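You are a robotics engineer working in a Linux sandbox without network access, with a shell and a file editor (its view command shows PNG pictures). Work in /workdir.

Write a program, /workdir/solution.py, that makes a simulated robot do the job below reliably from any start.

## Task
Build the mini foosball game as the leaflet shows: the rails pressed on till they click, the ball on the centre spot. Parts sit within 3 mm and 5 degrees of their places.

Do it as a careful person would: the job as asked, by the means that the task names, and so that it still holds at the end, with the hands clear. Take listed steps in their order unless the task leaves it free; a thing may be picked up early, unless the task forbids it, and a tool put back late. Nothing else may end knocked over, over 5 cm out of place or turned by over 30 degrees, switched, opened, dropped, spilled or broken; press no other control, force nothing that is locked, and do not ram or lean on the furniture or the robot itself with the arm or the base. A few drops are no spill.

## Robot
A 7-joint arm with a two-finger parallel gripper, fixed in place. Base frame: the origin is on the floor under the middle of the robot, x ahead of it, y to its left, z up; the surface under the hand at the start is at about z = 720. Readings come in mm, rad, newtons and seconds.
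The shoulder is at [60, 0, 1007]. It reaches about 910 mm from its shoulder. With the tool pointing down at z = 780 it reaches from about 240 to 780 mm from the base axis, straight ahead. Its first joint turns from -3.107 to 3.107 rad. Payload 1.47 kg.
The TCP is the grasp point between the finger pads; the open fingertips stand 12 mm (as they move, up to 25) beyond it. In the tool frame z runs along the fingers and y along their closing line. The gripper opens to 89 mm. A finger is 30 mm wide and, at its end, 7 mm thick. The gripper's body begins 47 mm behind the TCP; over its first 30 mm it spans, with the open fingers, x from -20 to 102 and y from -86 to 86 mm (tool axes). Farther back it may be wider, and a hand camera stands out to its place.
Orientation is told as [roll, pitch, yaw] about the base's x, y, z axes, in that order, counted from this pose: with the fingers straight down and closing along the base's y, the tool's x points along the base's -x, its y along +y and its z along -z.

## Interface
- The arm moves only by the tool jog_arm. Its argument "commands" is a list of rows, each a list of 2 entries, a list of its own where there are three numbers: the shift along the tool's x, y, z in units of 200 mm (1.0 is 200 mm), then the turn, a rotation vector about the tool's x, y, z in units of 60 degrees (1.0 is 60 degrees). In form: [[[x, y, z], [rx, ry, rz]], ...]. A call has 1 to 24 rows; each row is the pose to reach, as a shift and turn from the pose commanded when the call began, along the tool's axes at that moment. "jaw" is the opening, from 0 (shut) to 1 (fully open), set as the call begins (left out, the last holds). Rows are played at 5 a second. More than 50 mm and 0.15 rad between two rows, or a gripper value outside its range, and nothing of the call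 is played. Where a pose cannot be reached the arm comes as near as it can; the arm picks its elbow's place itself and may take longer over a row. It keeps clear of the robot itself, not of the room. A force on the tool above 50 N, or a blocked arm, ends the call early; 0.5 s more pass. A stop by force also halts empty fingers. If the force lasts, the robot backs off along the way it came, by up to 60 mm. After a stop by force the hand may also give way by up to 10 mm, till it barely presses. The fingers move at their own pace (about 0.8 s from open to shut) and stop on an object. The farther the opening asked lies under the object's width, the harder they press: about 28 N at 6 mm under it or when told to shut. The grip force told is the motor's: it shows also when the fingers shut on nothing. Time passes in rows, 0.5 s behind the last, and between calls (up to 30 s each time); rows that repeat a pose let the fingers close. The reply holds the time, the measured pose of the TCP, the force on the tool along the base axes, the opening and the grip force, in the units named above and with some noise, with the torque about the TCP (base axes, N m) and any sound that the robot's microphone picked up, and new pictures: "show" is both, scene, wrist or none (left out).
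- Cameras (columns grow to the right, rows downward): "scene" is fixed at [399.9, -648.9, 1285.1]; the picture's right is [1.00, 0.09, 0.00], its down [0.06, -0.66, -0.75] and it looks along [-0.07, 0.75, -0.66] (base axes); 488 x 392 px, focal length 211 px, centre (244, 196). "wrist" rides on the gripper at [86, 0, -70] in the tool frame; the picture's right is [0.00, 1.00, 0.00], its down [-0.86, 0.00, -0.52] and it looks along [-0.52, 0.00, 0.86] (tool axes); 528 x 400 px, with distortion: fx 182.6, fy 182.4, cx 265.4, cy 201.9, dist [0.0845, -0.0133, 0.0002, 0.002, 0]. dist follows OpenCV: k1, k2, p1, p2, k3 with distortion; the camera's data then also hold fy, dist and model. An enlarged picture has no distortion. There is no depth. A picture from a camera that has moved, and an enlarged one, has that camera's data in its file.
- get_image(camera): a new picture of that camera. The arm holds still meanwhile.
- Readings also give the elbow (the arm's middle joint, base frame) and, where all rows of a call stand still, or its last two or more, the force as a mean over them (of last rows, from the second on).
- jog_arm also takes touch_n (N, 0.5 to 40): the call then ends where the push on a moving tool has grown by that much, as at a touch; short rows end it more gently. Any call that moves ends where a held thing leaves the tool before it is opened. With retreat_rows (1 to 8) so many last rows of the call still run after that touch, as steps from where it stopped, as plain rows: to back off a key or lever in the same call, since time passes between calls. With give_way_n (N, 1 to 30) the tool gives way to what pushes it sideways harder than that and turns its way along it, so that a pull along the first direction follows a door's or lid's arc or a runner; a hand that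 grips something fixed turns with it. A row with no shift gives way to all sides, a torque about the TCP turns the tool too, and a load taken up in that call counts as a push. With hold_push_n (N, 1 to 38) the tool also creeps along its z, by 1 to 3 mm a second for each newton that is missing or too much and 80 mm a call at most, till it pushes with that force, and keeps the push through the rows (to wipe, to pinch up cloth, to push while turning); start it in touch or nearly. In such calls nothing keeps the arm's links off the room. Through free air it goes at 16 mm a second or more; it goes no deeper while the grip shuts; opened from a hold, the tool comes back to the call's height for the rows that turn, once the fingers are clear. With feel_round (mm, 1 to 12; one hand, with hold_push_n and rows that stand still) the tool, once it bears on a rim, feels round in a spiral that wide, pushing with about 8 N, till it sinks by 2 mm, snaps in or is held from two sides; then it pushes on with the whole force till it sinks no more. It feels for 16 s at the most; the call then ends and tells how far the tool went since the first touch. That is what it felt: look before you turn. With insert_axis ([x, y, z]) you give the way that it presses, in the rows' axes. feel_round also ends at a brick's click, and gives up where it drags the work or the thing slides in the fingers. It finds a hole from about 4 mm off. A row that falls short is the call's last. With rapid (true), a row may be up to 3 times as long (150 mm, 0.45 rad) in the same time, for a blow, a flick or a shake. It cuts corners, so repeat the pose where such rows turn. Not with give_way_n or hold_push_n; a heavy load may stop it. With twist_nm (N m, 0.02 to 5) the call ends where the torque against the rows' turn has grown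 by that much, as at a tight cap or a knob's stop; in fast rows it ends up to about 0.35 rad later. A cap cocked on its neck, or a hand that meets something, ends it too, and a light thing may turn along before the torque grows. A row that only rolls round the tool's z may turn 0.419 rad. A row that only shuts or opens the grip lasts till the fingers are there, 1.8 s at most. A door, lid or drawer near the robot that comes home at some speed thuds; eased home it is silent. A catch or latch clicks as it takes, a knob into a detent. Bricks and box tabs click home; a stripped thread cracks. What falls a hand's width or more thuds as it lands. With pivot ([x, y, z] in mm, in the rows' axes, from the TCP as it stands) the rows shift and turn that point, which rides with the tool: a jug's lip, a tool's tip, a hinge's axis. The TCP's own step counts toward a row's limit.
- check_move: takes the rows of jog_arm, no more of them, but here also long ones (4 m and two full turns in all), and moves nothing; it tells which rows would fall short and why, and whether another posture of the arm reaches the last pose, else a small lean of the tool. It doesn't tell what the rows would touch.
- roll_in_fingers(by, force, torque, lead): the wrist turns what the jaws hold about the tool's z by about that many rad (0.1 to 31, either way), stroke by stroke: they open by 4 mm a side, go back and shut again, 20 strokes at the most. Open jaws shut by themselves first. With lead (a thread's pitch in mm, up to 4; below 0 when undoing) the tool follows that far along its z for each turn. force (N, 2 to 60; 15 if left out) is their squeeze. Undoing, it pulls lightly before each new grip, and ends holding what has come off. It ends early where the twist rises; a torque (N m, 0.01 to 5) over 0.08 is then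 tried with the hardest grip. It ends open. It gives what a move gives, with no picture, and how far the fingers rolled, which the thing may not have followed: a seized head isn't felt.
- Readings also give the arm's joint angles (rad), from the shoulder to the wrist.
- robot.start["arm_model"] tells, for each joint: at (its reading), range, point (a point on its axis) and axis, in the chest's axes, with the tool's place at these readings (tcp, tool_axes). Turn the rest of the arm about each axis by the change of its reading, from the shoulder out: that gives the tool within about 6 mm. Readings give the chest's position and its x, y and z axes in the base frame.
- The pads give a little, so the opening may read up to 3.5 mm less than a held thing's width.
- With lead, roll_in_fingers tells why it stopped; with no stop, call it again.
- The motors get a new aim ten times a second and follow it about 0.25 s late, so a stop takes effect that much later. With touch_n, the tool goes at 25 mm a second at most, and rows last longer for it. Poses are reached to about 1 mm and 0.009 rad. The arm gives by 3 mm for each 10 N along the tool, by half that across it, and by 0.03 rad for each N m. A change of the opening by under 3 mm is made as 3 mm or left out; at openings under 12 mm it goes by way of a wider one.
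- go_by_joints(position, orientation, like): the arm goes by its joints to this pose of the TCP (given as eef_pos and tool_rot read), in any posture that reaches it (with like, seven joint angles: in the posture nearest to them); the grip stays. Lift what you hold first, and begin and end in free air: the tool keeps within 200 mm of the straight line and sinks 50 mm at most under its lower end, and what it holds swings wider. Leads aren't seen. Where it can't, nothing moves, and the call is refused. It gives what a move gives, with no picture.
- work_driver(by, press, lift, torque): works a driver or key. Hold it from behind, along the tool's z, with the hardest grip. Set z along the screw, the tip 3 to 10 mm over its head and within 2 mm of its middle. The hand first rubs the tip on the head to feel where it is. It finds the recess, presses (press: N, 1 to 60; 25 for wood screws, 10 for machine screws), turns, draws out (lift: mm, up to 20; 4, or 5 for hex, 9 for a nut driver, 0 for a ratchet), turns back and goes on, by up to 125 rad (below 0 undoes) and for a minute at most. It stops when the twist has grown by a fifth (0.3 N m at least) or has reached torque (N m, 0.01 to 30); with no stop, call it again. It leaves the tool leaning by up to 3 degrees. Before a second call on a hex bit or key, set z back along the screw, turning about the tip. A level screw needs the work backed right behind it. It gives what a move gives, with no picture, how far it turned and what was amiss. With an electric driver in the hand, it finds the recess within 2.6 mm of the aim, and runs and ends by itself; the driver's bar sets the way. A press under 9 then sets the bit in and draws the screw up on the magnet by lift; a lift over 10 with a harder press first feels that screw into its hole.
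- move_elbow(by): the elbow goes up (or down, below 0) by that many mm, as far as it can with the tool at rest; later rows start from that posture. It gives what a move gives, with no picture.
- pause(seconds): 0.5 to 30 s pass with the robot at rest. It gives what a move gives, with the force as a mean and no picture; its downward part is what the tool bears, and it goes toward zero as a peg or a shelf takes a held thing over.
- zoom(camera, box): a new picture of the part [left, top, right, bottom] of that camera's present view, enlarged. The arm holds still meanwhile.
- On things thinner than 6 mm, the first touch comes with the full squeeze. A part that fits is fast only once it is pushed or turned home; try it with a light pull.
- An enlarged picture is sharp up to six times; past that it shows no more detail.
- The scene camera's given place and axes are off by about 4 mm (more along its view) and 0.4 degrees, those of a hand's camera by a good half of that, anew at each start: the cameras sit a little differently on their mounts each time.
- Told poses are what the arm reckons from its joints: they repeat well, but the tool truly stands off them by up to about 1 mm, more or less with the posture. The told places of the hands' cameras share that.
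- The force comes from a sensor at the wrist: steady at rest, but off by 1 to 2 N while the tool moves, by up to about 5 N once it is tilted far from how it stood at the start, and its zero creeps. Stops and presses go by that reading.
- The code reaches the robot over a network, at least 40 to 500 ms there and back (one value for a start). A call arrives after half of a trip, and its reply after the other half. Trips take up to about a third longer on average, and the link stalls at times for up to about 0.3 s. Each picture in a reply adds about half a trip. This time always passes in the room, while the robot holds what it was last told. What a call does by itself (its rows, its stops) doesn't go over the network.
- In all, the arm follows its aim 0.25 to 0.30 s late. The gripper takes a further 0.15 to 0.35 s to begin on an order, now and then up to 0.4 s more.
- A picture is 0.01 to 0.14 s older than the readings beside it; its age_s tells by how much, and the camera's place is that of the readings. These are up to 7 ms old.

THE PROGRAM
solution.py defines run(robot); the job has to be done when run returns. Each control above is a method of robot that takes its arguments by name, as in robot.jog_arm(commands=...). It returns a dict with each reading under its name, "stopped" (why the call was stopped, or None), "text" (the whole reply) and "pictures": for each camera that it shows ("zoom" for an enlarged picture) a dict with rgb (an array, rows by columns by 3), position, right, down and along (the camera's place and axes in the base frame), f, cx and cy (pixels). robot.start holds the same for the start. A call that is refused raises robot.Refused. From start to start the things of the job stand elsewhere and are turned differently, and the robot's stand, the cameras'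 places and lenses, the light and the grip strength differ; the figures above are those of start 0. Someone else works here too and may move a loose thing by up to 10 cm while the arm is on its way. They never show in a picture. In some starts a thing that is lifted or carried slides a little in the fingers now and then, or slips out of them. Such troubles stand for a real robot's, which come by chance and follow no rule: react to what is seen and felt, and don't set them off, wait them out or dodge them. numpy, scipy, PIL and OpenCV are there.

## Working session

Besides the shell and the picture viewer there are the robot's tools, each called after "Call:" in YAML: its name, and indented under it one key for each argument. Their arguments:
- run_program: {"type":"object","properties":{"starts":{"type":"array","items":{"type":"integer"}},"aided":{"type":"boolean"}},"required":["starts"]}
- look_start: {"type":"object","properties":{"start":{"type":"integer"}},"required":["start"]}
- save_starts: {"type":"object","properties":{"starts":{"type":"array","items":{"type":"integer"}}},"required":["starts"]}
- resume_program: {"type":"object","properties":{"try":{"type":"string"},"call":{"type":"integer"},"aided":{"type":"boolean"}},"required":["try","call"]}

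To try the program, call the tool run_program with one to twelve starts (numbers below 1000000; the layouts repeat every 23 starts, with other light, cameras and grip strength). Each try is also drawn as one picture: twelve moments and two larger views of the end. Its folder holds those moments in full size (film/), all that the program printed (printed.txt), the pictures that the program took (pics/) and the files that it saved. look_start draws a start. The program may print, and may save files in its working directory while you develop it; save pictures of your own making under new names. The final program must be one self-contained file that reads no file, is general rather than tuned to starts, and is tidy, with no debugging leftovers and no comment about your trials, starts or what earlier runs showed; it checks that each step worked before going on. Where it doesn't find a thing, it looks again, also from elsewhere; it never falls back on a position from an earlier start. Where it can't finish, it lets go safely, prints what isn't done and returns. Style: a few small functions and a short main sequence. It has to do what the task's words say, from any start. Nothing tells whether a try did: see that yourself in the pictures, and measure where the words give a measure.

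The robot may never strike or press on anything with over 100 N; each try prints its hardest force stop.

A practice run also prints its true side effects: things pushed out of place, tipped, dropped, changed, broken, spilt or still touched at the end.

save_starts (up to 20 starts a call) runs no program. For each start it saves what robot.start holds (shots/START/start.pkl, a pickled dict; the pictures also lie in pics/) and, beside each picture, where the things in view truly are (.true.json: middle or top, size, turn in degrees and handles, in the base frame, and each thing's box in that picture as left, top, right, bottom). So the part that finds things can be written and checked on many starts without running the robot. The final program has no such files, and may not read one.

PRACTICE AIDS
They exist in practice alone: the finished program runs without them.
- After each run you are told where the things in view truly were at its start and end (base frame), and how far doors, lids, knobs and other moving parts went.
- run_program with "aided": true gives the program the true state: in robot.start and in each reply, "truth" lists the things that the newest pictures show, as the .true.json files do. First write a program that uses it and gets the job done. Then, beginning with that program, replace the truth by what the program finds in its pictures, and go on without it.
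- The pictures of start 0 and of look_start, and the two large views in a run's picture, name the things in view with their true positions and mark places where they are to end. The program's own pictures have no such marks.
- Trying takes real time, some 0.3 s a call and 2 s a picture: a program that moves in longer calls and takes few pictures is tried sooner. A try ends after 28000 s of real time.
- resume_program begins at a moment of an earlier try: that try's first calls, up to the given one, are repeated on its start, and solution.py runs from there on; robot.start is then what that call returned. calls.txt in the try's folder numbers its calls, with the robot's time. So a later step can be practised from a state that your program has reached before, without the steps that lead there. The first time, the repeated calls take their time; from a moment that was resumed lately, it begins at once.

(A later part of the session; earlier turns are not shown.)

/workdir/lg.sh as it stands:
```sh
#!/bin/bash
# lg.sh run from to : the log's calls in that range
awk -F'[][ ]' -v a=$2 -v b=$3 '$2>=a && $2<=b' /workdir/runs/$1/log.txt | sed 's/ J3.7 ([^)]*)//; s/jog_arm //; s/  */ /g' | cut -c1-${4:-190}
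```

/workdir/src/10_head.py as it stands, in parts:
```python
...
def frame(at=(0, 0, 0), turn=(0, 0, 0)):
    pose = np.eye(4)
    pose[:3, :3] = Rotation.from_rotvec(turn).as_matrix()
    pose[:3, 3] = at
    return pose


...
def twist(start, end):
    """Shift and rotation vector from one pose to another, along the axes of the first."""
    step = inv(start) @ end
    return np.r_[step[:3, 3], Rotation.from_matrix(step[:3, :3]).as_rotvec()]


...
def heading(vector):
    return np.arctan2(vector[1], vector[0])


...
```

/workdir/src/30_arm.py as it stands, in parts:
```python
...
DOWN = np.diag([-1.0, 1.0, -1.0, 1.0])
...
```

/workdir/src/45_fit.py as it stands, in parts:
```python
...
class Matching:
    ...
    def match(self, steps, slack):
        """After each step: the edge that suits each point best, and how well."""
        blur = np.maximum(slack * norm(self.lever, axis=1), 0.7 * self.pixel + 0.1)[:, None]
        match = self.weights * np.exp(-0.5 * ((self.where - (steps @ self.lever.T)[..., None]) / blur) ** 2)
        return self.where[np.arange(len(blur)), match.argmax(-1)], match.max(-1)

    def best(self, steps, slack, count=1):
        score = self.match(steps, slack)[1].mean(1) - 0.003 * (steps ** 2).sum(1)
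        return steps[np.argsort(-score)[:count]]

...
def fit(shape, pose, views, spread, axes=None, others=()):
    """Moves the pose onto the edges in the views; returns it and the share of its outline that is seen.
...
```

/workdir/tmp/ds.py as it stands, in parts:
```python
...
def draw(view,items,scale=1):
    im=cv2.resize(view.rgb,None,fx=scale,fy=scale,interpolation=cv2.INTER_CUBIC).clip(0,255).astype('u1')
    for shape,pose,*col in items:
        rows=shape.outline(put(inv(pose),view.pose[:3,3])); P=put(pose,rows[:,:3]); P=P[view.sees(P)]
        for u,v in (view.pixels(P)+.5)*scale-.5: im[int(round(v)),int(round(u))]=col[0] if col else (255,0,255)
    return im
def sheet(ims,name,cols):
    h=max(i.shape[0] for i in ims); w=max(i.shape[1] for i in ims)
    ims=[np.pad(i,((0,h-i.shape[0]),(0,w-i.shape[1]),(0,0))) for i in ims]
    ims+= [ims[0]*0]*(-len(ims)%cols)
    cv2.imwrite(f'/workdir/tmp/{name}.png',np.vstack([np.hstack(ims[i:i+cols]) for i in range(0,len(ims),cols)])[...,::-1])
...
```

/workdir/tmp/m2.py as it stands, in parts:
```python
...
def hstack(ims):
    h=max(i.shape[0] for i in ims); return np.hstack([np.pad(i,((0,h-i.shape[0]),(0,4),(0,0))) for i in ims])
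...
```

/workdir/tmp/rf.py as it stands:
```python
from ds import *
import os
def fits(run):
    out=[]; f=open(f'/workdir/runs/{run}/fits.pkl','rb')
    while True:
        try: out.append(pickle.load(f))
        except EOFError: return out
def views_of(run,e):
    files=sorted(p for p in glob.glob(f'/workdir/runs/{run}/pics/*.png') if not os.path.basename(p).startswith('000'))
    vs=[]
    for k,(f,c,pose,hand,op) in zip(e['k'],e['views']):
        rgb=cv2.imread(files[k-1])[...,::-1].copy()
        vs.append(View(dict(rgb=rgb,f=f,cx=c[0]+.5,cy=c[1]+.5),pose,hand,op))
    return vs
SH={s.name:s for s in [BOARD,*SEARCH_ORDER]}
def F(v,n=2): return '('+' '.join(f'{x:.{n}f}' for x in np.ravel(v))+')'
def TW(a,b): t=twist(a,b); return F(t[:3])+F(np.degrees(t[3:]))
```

```bash
cd /workdir && ./lg.sh 018_start30 194 213; echo; ./lg.sh 018_start26 268 283; echo; ./lg.sh 018_start28 410 445
```

```text
[195 381] fit side wall 3 (0.02 -0.02 -0.01)(0.00 0.04 -0.01) 0.73
[196 384] . 5 {'touch_n': 4} (344.7 330.5 870.7) (-0.1 14.3 139.0) F (0.6 -0.1 -0.3) w 6.1 
[197 386] . 5 {'touch_n': 4} (346.7 332.5 870.6) (0.2 14.1 139.2) F (0.5 0.1 -0.3) w 6.1 
[198 388] . 5 {'touch_n': 4} (347.2 331.5 870.9) (0.0 14.2 139.2) F (0.4 0.1 -0.2) w 6.1 
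[199 390] . 5 {'touch_n': 4} (346.0 332.4 871.1) (0.0 14.2 138.8) F (0.6 -0.1 -0.4) w 6.1 
[200 392] . 8 {'touch_n': 4} (347.7 332.0 862.0) (-0.1 13.5 138.8) F (1.1 -0.8 2.9) w 6.1 
[201 395] . 16 {'touch_n': 6} (347.0 331.7 829.6) (0.3 14.2 139.1) F (0.5 -0.4 1.3) w 6.1 stopped in row 11: TOUCH
[202 396] . 3 (346.1 331.8 889.0) (-0.3 15.2 139.3) F (0.6 0.1 -0.5) w 6.1 
[205 396] fit side wall 3 (1.95 -0.07 3.34)(0.00 -1.59 -0.01) 0.38
[205 396] fit side wall 3 (2.44 -0.04 -0.95)(0.00 -8.23 -0.01) 0.61
[208 396] fit side wall 3 (-1.85 -0.01 1.64)(0.01 -1.95 -0.02) 0.62
[208 396] fit side wall 3 (-0.81 -0.01 -3.85)(0.01 -4.32 -0.02) 0.69
[211 396] fit side wall 3 (1.17 0.07 -2.98)(0.01 -1.83 -0.01) 0.73
[211 396] fit side wall 3 (1.30 0.07 -6.03)(0.01 -1.88 -0.01) 0.74
[211 396] TROUBLE in place it is not seen in the fingers
[212 401] . 3 {'jaw': 0.18} (346.3 331.7 888.6) (-0.2 14.7 139.3) F (0.5 -0.2 0.2) w 15.9 
[213 403] . 5 (346.4 331.9 918.2) (-0.2 14.7 139.3) F (0.6 -0.1 0.2) w 15.9 

[268 476] . 3 {'jaw': 0.01} (456.9 378.6 781.8) (-1.2 -0.4 -179.2) F (-0.3 0.6 0.8) w 10.1 
[269 478] . 6 (456.8 377.7 807.2) (-1.2 -0.4 -179.2) F (-0.3 0.6 -0.3) w 10.1 
[270 480] . 4 (456.6 379.6 885.9) (-1.1 -0.5 -179.2) F (-0.3 0.5 -0.3) w 10.1 
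[270 480] PICK red 2-player rod done
[271 483] . 12 (477.7 199.3 883.8) (0.2 0.1 -178.1) F (-0.4 0.4 -0.2) w 10.1 
[272 484] . 3 (478.5 198.5 841.5) (-0.3 -0.1 -178.2) F (-0.3 0.3 -0.2) w 10.1 
[275 484] fit red 2-player rod 3 (0.11 -0.33 1.46)(0.00 0.82 -0.01) 0.26
[275 484] fit red 2-player rod 3 (-3.58 -0.70 5.28)(0.00 -0.50 -0.01) 0.26
[278 484] fit red 2-player rod 3 (0.10 -0.06 0.41)(0.00 0.26 -0.01) 0.27
[278 484] fit red 2-player rod 3 (-0.76 0.00 2.10)(-0.00 1.45 0.00) 0.29
[281 484] fit red 2-player rod 3 (-0.26 0.00 1.01)(-0.00 -0.41 0.01) 0.27
[281 484] TROUBLE in place it is not seen in the fingers
[282 488] . 3 {'jaw': 0.22} (478.6 198.5 841.3) (-0.3 -0.1 -178.2) F (-0.4 0.3 0.6) w 19.9 
[283 490] . 5 (478.0 198.4 871.2) (-0.3 -0.1 -178.2) F (-0.4 0.3 0.4) w 19.9 

[410 750] . 5 {'touch_n': 4} (338.4 402.6 847.2) (-0.3 0.2 135.7) F (0.1 -0.4 -0.2) w 13.9 
[411 751] . 5 {'touch_n': 4} (339.2 401.5 847.4) (0.2 -0.3 135.6) F (0.0 -0.2 -0.3) w 13.9 
[412 754] . 8 {'touch_n': 4} (338.9 401.7 836.0) (-0.1 0.1 135.5) F (-0.3 -0.5 -0.6) w 13.9 
[413 755] . 2 {'touch_n': 6} (339.0 401.9 829.2) (-0.1 0.1 135.6) F (0.1 -0.6 -0.4) w 13.9 
[413 755] PLACE long rail done
[414 757] . 3 {'jaw': 0.27} (339.2 402.7 829.2) (-0.1 0.1 135.0) F (0.0 -0.3 -0.2) w 24.4 
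[415 759] . 6 (338.4 402.0 859.1) (-0.2 0.1 135.0) F (-0.1 -0.4 -0.2) w 24.4 
[416 760] . 1 (339.2 401.9 872.2) (-0.1 0.1 135.0) F (-0.2 -0.4 -0.2) w 24.4 
[417 766] . 24 {'jaw': 0} (292.7 380.2 865.8) (-0.2 0.2 -110.7) F (-0.3 -0.6 -0.1) w 0.0 
[418 770] . 17 {'jaw': 0} (305.5 434.8 862.0) (0.0 -0.1 -44.6) F (-0.1 -0.5 0.0) w 0.0 
[419 771] . 1 (306.3 433.7 861.2) (0.0 -0.1 -44.6) F (-0.1 -0.4 -0.1) w 0.0 
[420 773] . 10 {'touch_n': 4} (305.9 434.5 838.0) (0.0 -0.1 -44.6) F (0.1 -0.9 0.6) w 0.0 stopped in row 10: TOUCH
[421 774] . 1 (306.0 434.6 837.9) (0.2 -0.1 -44.6) F (0.0 -1.7 5.2) w 0.0 
[422 775] . 1 (306.4 435.0 837.8) (0.3 -0.1 -44.6) F (-1.1 -2.0 8.2) w 0.0 
[423 776] . 1 (306.7 435.2 837.7) (0.4 -0.1 -44.6) F (-0.9 -2.6 11.4) w 0.0 
[424 777] . 1 (307.2 435.0 836.9) (0.4 -0.1 -44.6) F (-1.2 -4.2 15.2) w 0.0 heard: snap
[425 779] . 6 (304.8 432.0 887.4) (-0.1 0.4 -44.6) F (-0.1 -0.6 -0.1) w 0.0 
[425 779] PLAN long rail 0.0 (543.0 226.6 720.0) grip (46.0 0.0 28.0) lean 0 spin 0.31
[426 784] . 22 {'jaw': 0.29} (575.5 258.0 882.6) (0.1 -0.3 -135.9) F (-0.2 -0.3 -0.1) w 26.1 
[427 784] fit long rail 1 (0.04 0.96 0.00)(0.00 0.00 -0.27) 0.62
[427 784] measure long rail 0.45 (542.4 227.3 720.0)
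[428 789] . 5 {'touch_n': 5} (576.4 259.5 780.4) (0.1 -0.3 -135.9) F (0.1 -0.6 -0.2) w 26.1 
[429 789] fit long rail 1 (-0.64 -1.38 0.00)(0.00 0.00 0.33) 0.61
[429 789] measure long rail 0.35 (542.9 225.9 720.0)
[430 793] . 14 {'touch_n': 5} (577.6 259.4 747.9) (0.2 0.2 -135.4) F (-0.1 -0.2 -0.2) w 26.1 
[431 795] . 3 {'jaw': 0.06} (577.6 259.5 747.9) (0.2 0.2 -135.4) F (0.0 -0.6 -0.3) w 13.9 
[432 797] . 5 (578.1 259.7 773.3) (0.1 0.3 -135.4) F (0.0 -0.4 -0.6) w 13.9 
[433 798] . 4 (576.7 260.2 859.7) (0.1 0.2 -135.4) F (0.3 -0.6 -0.5) w 13.9 
[433 798] PICK long rail done
[434 804] . 24 (460.8 525.3 860.0) (-0.2 0.2 135.1) F (0.1 -0.4 -0.5) w 13.9 
[435 805] . 1 (460.5 525.5 859.8) (0.1 -0.2 135.7) F (0.0 -0.6 -0.5) w 13.9 
[436 806] . 1 (460.7 526.6 860.8) (0.1 -0.2 135.2) F (-0.1 -0.6 -0.4) w 13.9 
[439 806] fit long rail 3 (-0.58 0.22 1.91)(0.00 0.58 0.04) 0.74
[440 808] . 3 {'touch_n': 5} (463.3 524.2 849.1) (0.1 -0.2 135.7) F (0.2 -0.5 -0.4) w 13.9 
[441 808] fit board 1 (-0.62 -0.03 -0.30)(0.00 0.00 -0.08) 0.84
[444 808] fit long rail 3 (0.13 -0.05 1.22)(0.00 -0.52 0.00) 0.76
[444 808] fit long rail 3 (0.18 -0.07 -1.36)(0.00 -0.62 -0.01) 0.77
[445 811] . 5 {'touch_n': 4} (462.6 525.5 845.6) (0.1 -0.1 135.2) F (-0.2 -0.6 -0.3) w 13.9 
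```

```bash
cd /workdir && ./lg.sh 018_start30 168 195 | grep -v "'touch_n': 4"; echo; ./lg.sh 018_start28 446 467; python3 -c "
import cv2,numpy as np
a=cv2.imread('runs/018_start26/v0281.jpg'); b=cv2.imread('runs/018_start30/v0195.jpg')
cv2.imwrite('tmp/m.png',np.vstack([a,b]))"
```

```text
[169 358] fit side wall 3 (-0.06 0.56 0.22)(0.00 0.43 -0.04) 0.75
[170 361] . 3 {'touch_n': 5} (348.6 327.5 879.0) (0.0 -0.6 138.9) F (0.5 -0.2 -0.3) w 6.1 
[171 361] fit board 1 (0.12 0.17 0.04)(0.00 0.00 -0.00) 0.88
[174 361] fit side wall 3 (0.10 0.07 0.01)(-0.00 0.03 -0.00) 0.75
[180 375] . 16 {'touch_n': 6} (351.1 328.3 832.4) (0.2 -0.3 138.9) F (0.6 -0.2 1.2) w 6.1 stopped in row 11: TOUCH
[181 376] . 3 (350.0 329.1 891.1) (0.2 0.1 139.5) F (0.4 -0.2 -0.4) w 6.1 
[184 376] fit side wall 3 (1.17 -0.34 0.12)(-0.00 -1.87 -0.02) 0.38
[184 376] fit side wall 3 (0.48 -0.06 1.65)(-0.01 -7.92 0.02) 0.59
[187 376] fit side wall 3 (0.05 -0.00 -0.31)(-0.00 -0.50 0.02) 0.59
[187 376] fit side wall 3 (2.13 0.05 -8.87)(-0.00 -7.23 -0.01) 0.68
[190 376] fit side wall 3 (0.52 -0.01 -0.45)(-0.00 0.38 -0.01) 0.72
[190 376] fit side wall 3 (0.51 -0.01 -3.45)(-0.00 0.39 -0.01) 0.72
[191 381] . 4 {'touch_n': 5} (344.8 331.3 876.0) (-0.1 14.2 139.0) F (0.6 -0.2 -0.1) w 6.1 
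[192 381] fit board 1 (0.17 0.07 0.03)(0.00 0.00 -0.01) 0.9
[195 381] fit side wall 3 (0.02 -0.02 -0.01)(0.00 0.04 -0.01) 0.73

[446 813] . 5 {'touch_n': 4} (460.7 526.1 845.7) (0.0 0.1 135.4) F (0.1 -0.7 -0.6) w 13.9 
[447 815] . 7 {'touch_n': 4} (461.1 526.1 836.9) (0.0 -0.7 135.4) F (0.1 -0.8 1.6) w 13.9 
[448 817] . 3 {'touch_n': 6} (460.8 526.1 828.8) (-0.4 0.0 135.3) F (-0.3 -1.5 5.5) w 13.9 
[448 817] PLACE long rail done
[449 819] . 3 {'jaw': 0.27} (460.6 525.9 828.8) (-0.3 0.0 135.3) F (-0.1 -0.5 -0.1) w 24.4 
[450 821] . 5 (460.4 525.7 855.9) (-0.2 0.7 135.3) F (-0.2 -0.6 -0.2) w 24.4 
[451 822] . 1 (460.2 525.2 871.1) (-0.2 0.7 135.3) F (0.1 -0.4 0.0) w 24.4 
[452 827] . 24 {'jaw': 0} (361.5 434.0 866.0) (0.5 0.2 -111.1) F (0.0 -0.3 -0.1) w 0.0 
[453 831] . 17 {'jaw': 0} (427.6 558.6 861.1) (-0.5 -0.2 -44.7) F (-0.4 -0.4 0.0) w 0.0 
[454 832] . 1 (427.3 558.7 861.0) (0.1 0.2 -44.7) F (-0.2 -0.6 0.0) w 0.0 
[455 834] . 10 {'touch_n': 4} (428.4 558.7 845.6) (0.1 0.2 -44.7) F (0.1 -0.1 0.2) w 0.0 stopped in row 8: TOUCH
[456 836] . 1 (428.1 558.6 845.5) (0.2 0.2 -44.7) F (0.6 -1.1 2.6) w 0.0 
[457 837] . 6 (426.7 559.0 893.8) (-0.2 -0.1 -44.6) F (-0.1 -0.4 -0.2) w 0.0 
[458 839] . 6 {'jaw': 0} (463.4 522.7 861.6) (-0.2 -0.1 -44.6) F (-0.1 -0.3 -0.1) w 0.0 
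[459 840] . 1 (463.5 522.8 861.6) (0.2 0.2 -45.1) F (0.0 -0.4 0.0) w 0.0 
[460 843] . 11 {'touch_n': 4} (463.6 523.3 842.6) (0.3 0.2 -44.7) F (-0.2 -0.8 0.8) w 0.0 stopped in row 10: TOUCH
[461 844] . 1 (463.3 524.0 842.7) (0.1 0.0 -44.7) F (-0.1 -0.5 3.9) w 0.0 
[462 846] . 6 (462.3 522.9 893.4) (-0.1 -0.1 -44.6) F (0.0 -0.4 -0.2) w 0.0 
[463 848] . 9 {'jaw': 0} (392.6 593.7 861.6) (-0.1 -0.1 -44.7) F (-0.3 -0.5 -0.2) w 0.0 
[464 849] . 1 (392.3 593.4 861.8) (0.3 0.2 -44.7) F (0.1 -0.4 -0.2) w 0.0 
[465 851] . 11 {'touch_n': 4} (392.0 593.9 848.6) (-0.1 -0.1 -44.7) F (0.3 -0.5 0.5) w 0.0 stopped in row 7: TOUCH
[466 852] . 1 (392.2 594.1 848.5) (0.0 0.0 -44.7) F (0.0 -1.0 2.6) w 0.0 
[467 854] . 5 (391.3 592.9 893.7) (-0.1 -0.1 -44.6) F (-0.1 -0.4 -0.2) w 0.0 
[467 854] Traceback (most recent call last):
[467 854] END cpu 70 views 146
```

View /workdir/tmp/m.png

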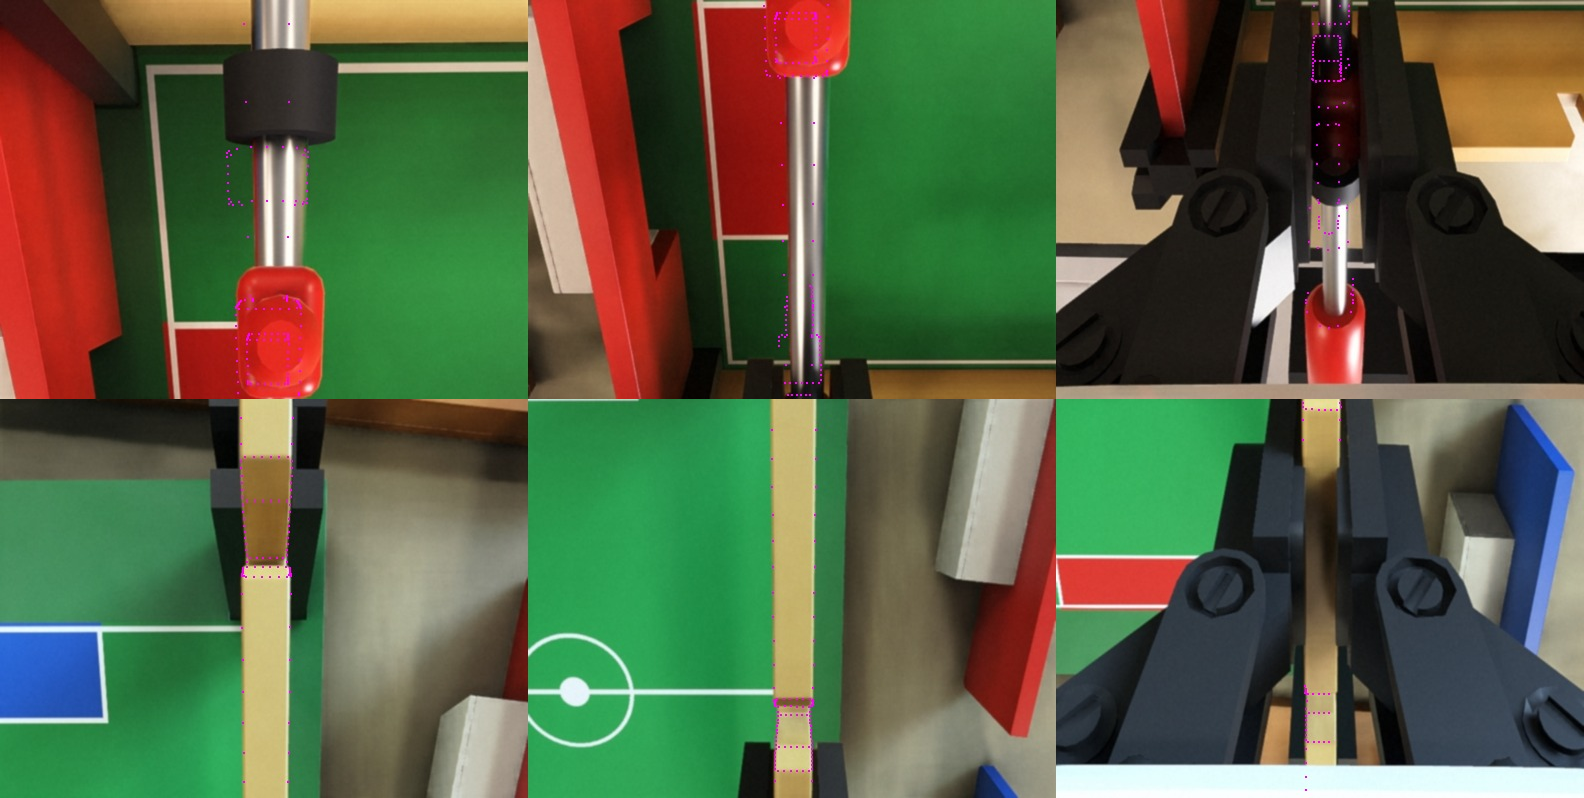

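```bash
cd /workdir/tmp && cat > t8.py <<'E'
from rf import *
import json
for run in ('015_start30','018_start30','018_start26','018_start28'):
    L={}
    for l in open(f'/workdir/runs/{run}/log.txt'):
        m=re.match(r'\[(\d+) \d+\]   \. jog_arm .*?\(([-\d. ]+)\) \(([-\d. ]+)\) F',l)
        if m: L[int(m[1])]=(frame(np.array(m[2].split(),float),Rotation.from_euler('xyz',np.array(m[3].split(),float),degrees=True).as_rotvec())@DOWN,'touch_n' in l)
    D=[];seen=set()
    for e in fits(run):
        n=e['n']-len(e['views'])
        if n in L and L[n][1] and n not in seen:
            seen.add(n); D.append(twist(L[n][0],e['views'][0][3])[:3]); last=e
    D=np.array(D); print(run,len(D),'hand-vs-reading',F(D.mean(0)),F(D.std(0)),'cam in hand',F((inv(last['views'][0][3])@last['views'][0][2])[:3,3]),[l[-70:].strip() for l in open(f'/workdir/runs/{run}/log.txt') if 'CAL' in l])
E
python3 t8.py; cd ..; for r in 30 26 28; do grep -E 'fit (side wall|.* goal wall|corner post) [23] ' runs/018_start$r/log.txt | awk '{print $(NF-5)}' | head -40 | tr '\n' ' '; echo; done; for r in 30 26 28; do grep -E 'PLAN|stopped|feel' runs/018_start$r/log.txt | sed -E 's/.*PLAN ([a-z0-9 -]*) [0-9.]+ \(.*/\n\1:/; s/.*feel.*/feel/; s/.*jog_arm ([0-9]+) .*stopped in row ([0-9]+).*/\2of\1/' | tr '\n' ' '; echo; done
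```

```text
015_start30 41 hand-vs-reading (1.34 -0.67 -0.15) (0.52 0.57 0.26) cam in hand (83.64 0.98 -71.99) ['[18 41] CAL (0.31 1.95 -0.80)(-0.01 -0.30 -0.12) (399.4 400.4 744.1)']
018_start30 15 hand-vs-reading (0.92 -0.57 -0.28) (0.51 0.79 0.20) cam in hand (83.91 0.77 -71.83) ['[19 43] CAL (0.27 1.72 -0.74)(-0.04 -0.28 -0.15) (399.5 400.4 744.0)']
018_start26 20 hand-vs-reading (-0.33 -1.18 0.17) (0.59 0.47 0.27) cam in hand (86.44 0.49 -73.05) ['[19 42] CAL (-0.49 0.85 -2.15)(-0.05 -0.09 0.06) (520.9 95.1 743.9)']
018_start28 28 hand-vs-reading (-1.28 -0.22 -0.24) (0.60 0.70 0.21) cam in hand (88.06 -1.06 -73.20) ['[19 43] CAL (-0.96 0.12 -3.11)(0.05 -0.08 -0.08) (366.7 496.4 744.2)']
(0.31 (0.03 (0.03 (0.08 (0.38 (0.35 (0.73 (-0.03 (-0.03 (-0.31 (-0.35 (-0.46 (0.03 (0.03 (0.02 (0.01 (-0.06 (0.10 (1.17 (0.48 (0.05 (2.13 (0.52 (0.51 (0.02 (1.95 (2.44 (-1.85 (-0.81 (1.17 (1.30 (-0.80 (-0.81 (-0.05 (-0.04 (0.33 (0.59 (-0.03 (1.62 (0.80 
(-0.51 (-0.49 (-0.31 (0.38 (-0.03 (-0.03 (-1.27 (0.19 (-0.94 (0.03 (-0.01 (-0.28 (0.00 (0.46 (0.12 (0.13 (-0.70 (-0.71 (-0.75 (0.03 (0.04 (-0.08 (-0.18 (0.08 (0.08 
(-0.61 (-0.59 (-0.09 (0.28 (0.29 (0.10 (0.07 (0.44 (0.44 (-0.06 (-1.16 (-1.16 (0.30 (0.29 (-0.09 (-0.12 (0.05 (0.05 (-0.47 (-0.48 (0.06 (-0.11 (-0.10 (0.09 (0.08 (0.08 (-0.17 (-0.16 (-0.13 
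 corner post: 6of8 feel  corner post: 6of7 feel  corner post: 6of8 feel  corner post: 5of7 feel  side wall: 11of16 11of16  side wall: 10of16 6of7 
 corner post:  corner post:  corner post:  corner post:  side wall:  side wall:  red goal wall:  blue goal wall:  red 2-player rod:  red 2-player rod:  red 2-player rod:  red 2-player rod: 
 corner post:  corner post:  corner post:  corner post: 6of8 feel  side wall:  side wall:  red goal wall:  blue goal wall:  red 2-player rod:  red 3-player rod:  blue 3-player rod:  blue 2-player rod:  long rail: 10of10  long rail: 8of10 10of11 7of11 
```

```bash
cd /workdir/tmp && cat > t8.py <<'E'
from rf import *
import json
for run in ('015_start30','018_start30','018_start26','018_start28'):
    L={}
    for l in open(f'/workdir/runs/{run}/log.txt'):
        m=re.match(r'\[(\d+) \d+\]   \. jog_arm .*?\(([-\d. ]+)\) \(([-\d. ]+)\) F',l)
        if m: L[int(m[1])]=(frame(np.array(m[2].split(),float),Rotation.from_euler('xyz',np.array(m[3].split(),float),degrees=True).as_rotvec())@DOWN,'touch_n' in l)
    A=[];B=[];seen=set();tags=[]
    for e in fits(run):
        n=e['n']-len(e['views'])
        if n in L and n not in seen:
            seen.add(n); P=L[n][0]; H=e['views'][0][3]; A.append(np.c_[H[:3,:3],np.eye(3)]); B.append(H[:3,3]-P[:3,3]); tags.append((L[n][1],P))
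    A=np.array(A);B=np.array(B); slow=np.array([t[0] for t in tags])
    x=np.linalg.lstsq(np.vstack([A[slow].reshape(-1,6),1e-2*np.eye(6)]),np.r_[B[slow].ravel(),np.zeros(6)],rcond=None)[0]; r=B-A@x
    print(run,'m',F(x[:3]),'d',F(x[3:]),'res slow',F(r[slow].std(0)),'fast',F(r[~slow].std(0)))
    if run=='018_start28':
        for t,b,rr in zip(tags,B,r):
            if t[0]: print(F(t[1][:3,3],0),round(np.degrees(heading(t[1][:3,0]))),F(b),F(rr))
E
python3 t8.py
```

```text
015_start30 m (0.78 -0.61 0.49) d (0.51 0.76 0.63) res slow (0.18 0.19 0.26) fast (0.16 0.20 0.31)
018_start30 m (0.75 -0.65 -1.05) d (0.47 0.80 -0.79) res slow (0.19 0.15 0.18) fast (0.22 0.22 0.21)
018_start26 m (-0.44 -0.88 -1.74) d (-0.38 0.70 -1.90) res slow (0.15 0.14 0.28) fast (0.28 0.18 0.17)
018_start28 m (-0.94 0.13 -0.24) d (-1.00 0.13 -0.04) res slow (0.20 0.21 0.19) fast (0.20 0.21 0.26)
(226 271 848) -68 (-1.39 0.93 0.27) (0.07 -0.03 0.07)
(201 538 829) 135 (-0.28 0.16 -0.41) (-0.04 0.60 -0.60)
(321 184 849) -104 (-0.50 0.85 0.13) (0.40 -0.26 0.10)
(323 659 831) 45 (-1.40 -0.40 -0.05) (0.19 0.24 -0.07)
(142 327 849) 78 (-1.15 -0.71 0.13) (-0.08 0.11 -0.06)
(410 331 829) 135 (-0.19 -0.39 0.07) (0.05 0.04 -0.13)
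(121 371 849) -153 (-0.12 0.89 0.04) (0.10 0.22 -0.16)
(532 457 829) 136 (-0.09 -0.41 0.20) (0.14 0.02 0.01)
(478 306 829) 42 (-1.25 -0.53 0.29) (0.35 0.06 0.09)
(314 427 879) -45 (-1.74 0.52 -0.05) (0.01 -0.18 -0.26)
(507 274 829) 42 (-1.60 -0.82 0.09) (0.01 -0.22 -0.10)
(437 550 878) -44 (-1.76 0.65 0.46) (0.00 -0.04 0.25)
(286 308 825) -63 (-1.38 0.89 0.16) (0.16 -0.02 -0.04)
(263 601 882) 45 (-1.52 -0.69 0.22) (0.05 -0.06 0.03)
(132 442 825) 124 (-0.43 -0.56 0.10) (-0.07 0.01 -0.09)
(473 394 881) 45 (-1.64 -0.66 0.27) (-0.07 -0.04 0.07)
(104 681 830) 46 (-1.80 -0.79 0.47) (-0.24 -0.16 0.26)
(266 544 828) 45 (-1.49 -0.96 0.29) (0.07 -0.34 0.06)
(20 749 829) 46 (-2.10 -0.28 -0.10) (-0.53 0.37 0.08)
(360 438 835) 45 (-1.70 -0.65 -0.29) (-0.12 -0.00 -0.14)
(88 742 832) 46 (-1.57 -0.74 -0.09) (0.00 -0.09 0.07)
(340 518 834) 46 (-1.74 -0.47 -0.34) (-0.16 0.18 -0.20)
(195 698 829) 46 (-1.65 -0.72 0.24) (-0.07 -0.07 0.20)
(469 450 830) 45 (-1.28 -0.92 0.24) (0.30 -0.27 0.21)
(551 172 781) 47 (-1.97 -0.38 0.56) (-0.42 0.26 0.36)
(340 402 851) -45 (-1.69 0.69 0.26) (0.07 -0.01 0.06)
(576 260 780) 44 (-1.61 -0.91 0.27) (-0.03 -0.30 0.06)
(463 524 849) -44 (-1.91 0.68 0.07) (-0.15 -0.01 -0.13)
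```

```bash
cd /workdir && ./lg.sh 018_start26 260 267; ls runs/018_start26/v026*; python3 -c "
import cv2,numpy as np
a=cv2.imread('runs/015_start30/v0312.jpg'); b=np.hstack([cv2.imread('runs/018_start26/v0264.jpg'),cv2.imread('runs/018_start26/v0266.jpg'),cv2.imread('runs/015_start30/v0301.jpg')])
cv2.imwrite('tmp/m.png',np.vstack([a,b]))"
```

```text
[260 460] . 2 (526.8 -50.5 872.5) (-0.1 -0.3 -178.1) F (-0.7 0.7 0.5) w 16.0 
[260 460] PLAN red 2-player rod 0.0 (495.3 380.7 769.7) grip (39.0 0.0 12.9) lean 0 spin -0.75
[261 462] . 1 {'jaw': 0.25} (526.2 -50.7 881.7) (-0.1 -0.3 -178.1) F (-0.4 0.4 0.2) w 21.8 
[262 467] . 24 {'jaw': 0.25} (456.8 381.3 881.2) (-1.1 0.2 -179.5) F (-0.3 0.4 0.5) w 21.8 
[263 468] . 1 {'jaw': 0.25} (455.8 379.7 881.3) (-1.2 0.2 -179.5) F (-0.3 0.4 0.3) w 21.8 
[264 468] fit red 2-player rod 1 (0.08 0.35 -1.98)(1.88 -0.83 0.05) 0.5
[264 468] measure red 2-player rod 0.31 (495.2 380.3 767.7)
[265 471] . 3 {'touch_n': 5} (456.9 378.6 829.7) (0.6 -0.7 -179.0) F (-0.6 0.4 1.0) w 21.8 
[266 471] fit red 2-player rod 1 (0.26 -0.04 0.05)(-1.53 0.20 -0.02) 0.51
[266 471] measure red 2-player rod 0.27 (494.9 380.4 767.7)
[267 475] . 14 {'touch_n': 5} (456.8 378.6 781.6) (-1.2 -0.5 -179.2) F (-0.3 0.4 0.4) w 21.8 
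runs/018_start26/v0264.jpg
runs/018_start26/v0266.jpg
```

View /workdir/tmp/m.png

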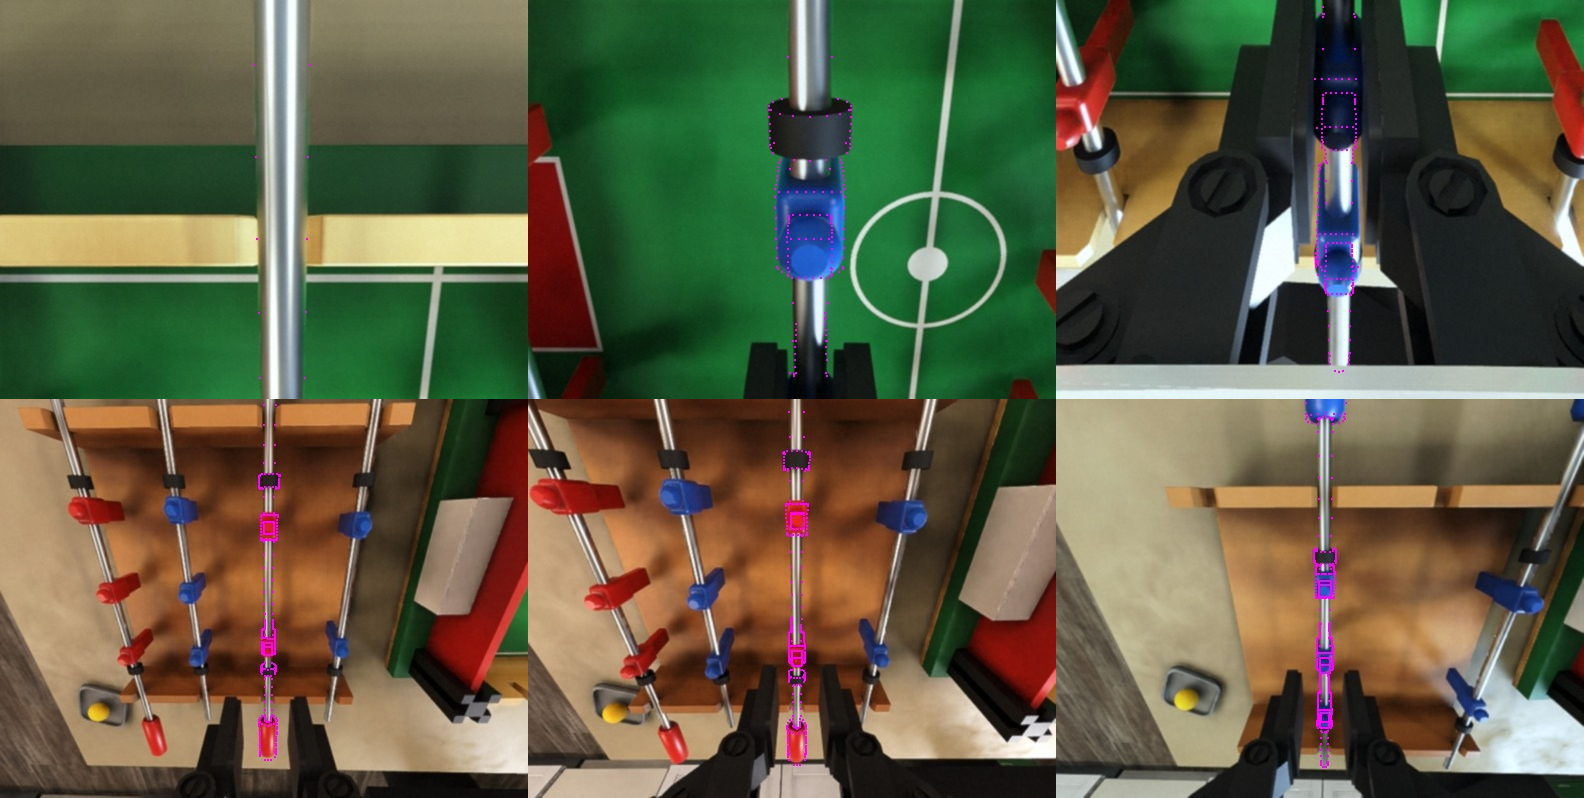

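```bash
cd /workdir/tmp && cat > t8.py <<'E'
from rf import *
run='018_start26'
ims=[]
for n in (275,309,343,377):
  es=[e for e in fits(run) if abs(e['n']-n)<2 and len(e['views'])==3 and e['spread'][0]==3]
  if not es: continue
  e=es[0]; v=views_of(run,e); s=SH[e['shape']]; A=e['axes']; best=(0,)
  for sp in ((3,.5,3,.001,.03,.001),(8,1,8,.001,.1,.001),(15,1,15,.02,.25,.02),(8,2,8,.03,.1,.03)):
    P,sup=fit(s,e['pose'],v,sp,A); print(e['n'],sp,TW(A,P@inv(e['pose'])@A),round(sup,2))
    if sup>best[0]: best=(sup,P)
  if n in (275,343): ims+=[draw(x,[(s,best[1]),(s,e['pose'],(255,255,0))]) for x in v]
sheet(ims,'m',3)
E
python3 t8.py
```

```text
275 (3, 0.5, 3, 0.001, 0.03, 0.001) (0.11 -0.33 1.46)(0.00 0.82 -0.01) 0.26
275 (8, 1, 8, 0.001, 0.1, 0.001) (-0.68 0.97 -0.62)(-0.00 2.11 0.01) 0.37
275 (15, 1, 15, 0.02, 0.25, 0.02) (0.97 -0.14 -3.30)(0.62 0.60 0.64) 0.29
275 (8, 2, 8, 0.03, 0.1, 0.03) (0.61 1.07 -1.16)(-0.22 1.00 -0.02) 0.38
309 (3, 0.5, 3, 0.001, 0.03, 0.001) (1.35 -0.36 0.46)(-0.00 -0.89 -0.01) 0.24
309 (8, 1, 8, 0.001, 0.1, 0.001) (-7.58 -0.73 1.19)(0.01 -1.77 -0.00) 0.28
309 (15, 1, 15, 0.02, 0.25, 0.02) (-6.54 -0.67 3.55)(0.32 -9.60 0.28) 0.27
309 (8, 2, 8, 0.03, 0.1, 0.03) (-7.26 -0.75 4.98)(0.18 -1.45 -0.35) 0.3
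343 (3, 0.5, 3, 0.001, 0.03, 0.001) (-1.21 -0.35 0.41)(0.00 -1.70 -0.00) 0.23
343 (8, 1, 8, 0.001, 0.1, 0.001) (-4.77 -0.43 7.39)(0.00 1.49 0.02) 0.25
343 (15, 1, 15, 0.02, 0.25, 0.02) (-1.57 1.12 -8.95)(-0.10 5.35 0.27) 0.37
343 (8, 2, 8, 0.03, 0.1, 0.03) (-1.52 1.13 -8.64)(0.05 5.24 0.27) 0.36
377 (3, 0.5, 3, 0.001, 0.03, 0.001) (1.08 -0.29 -0.11)(0.00 -0.28 0.01) 0.25
377 (8, 1, 8, 0.001, 0.1, 0.001) (-7.68 -0.52 1.44)(0.00 -0.86 0.01) 0.29
377 (15, 1, 15, 0.02, 0.25, 0.02) (0.64 -0.55 7.30)(0.10 1.94 -0.11) 0.28
377 (8, 2, 8, 0.03, 0.1, 0.03) (5.49 0.35 -4.65)(-1.86 0.87 -0.88) 0.31
```

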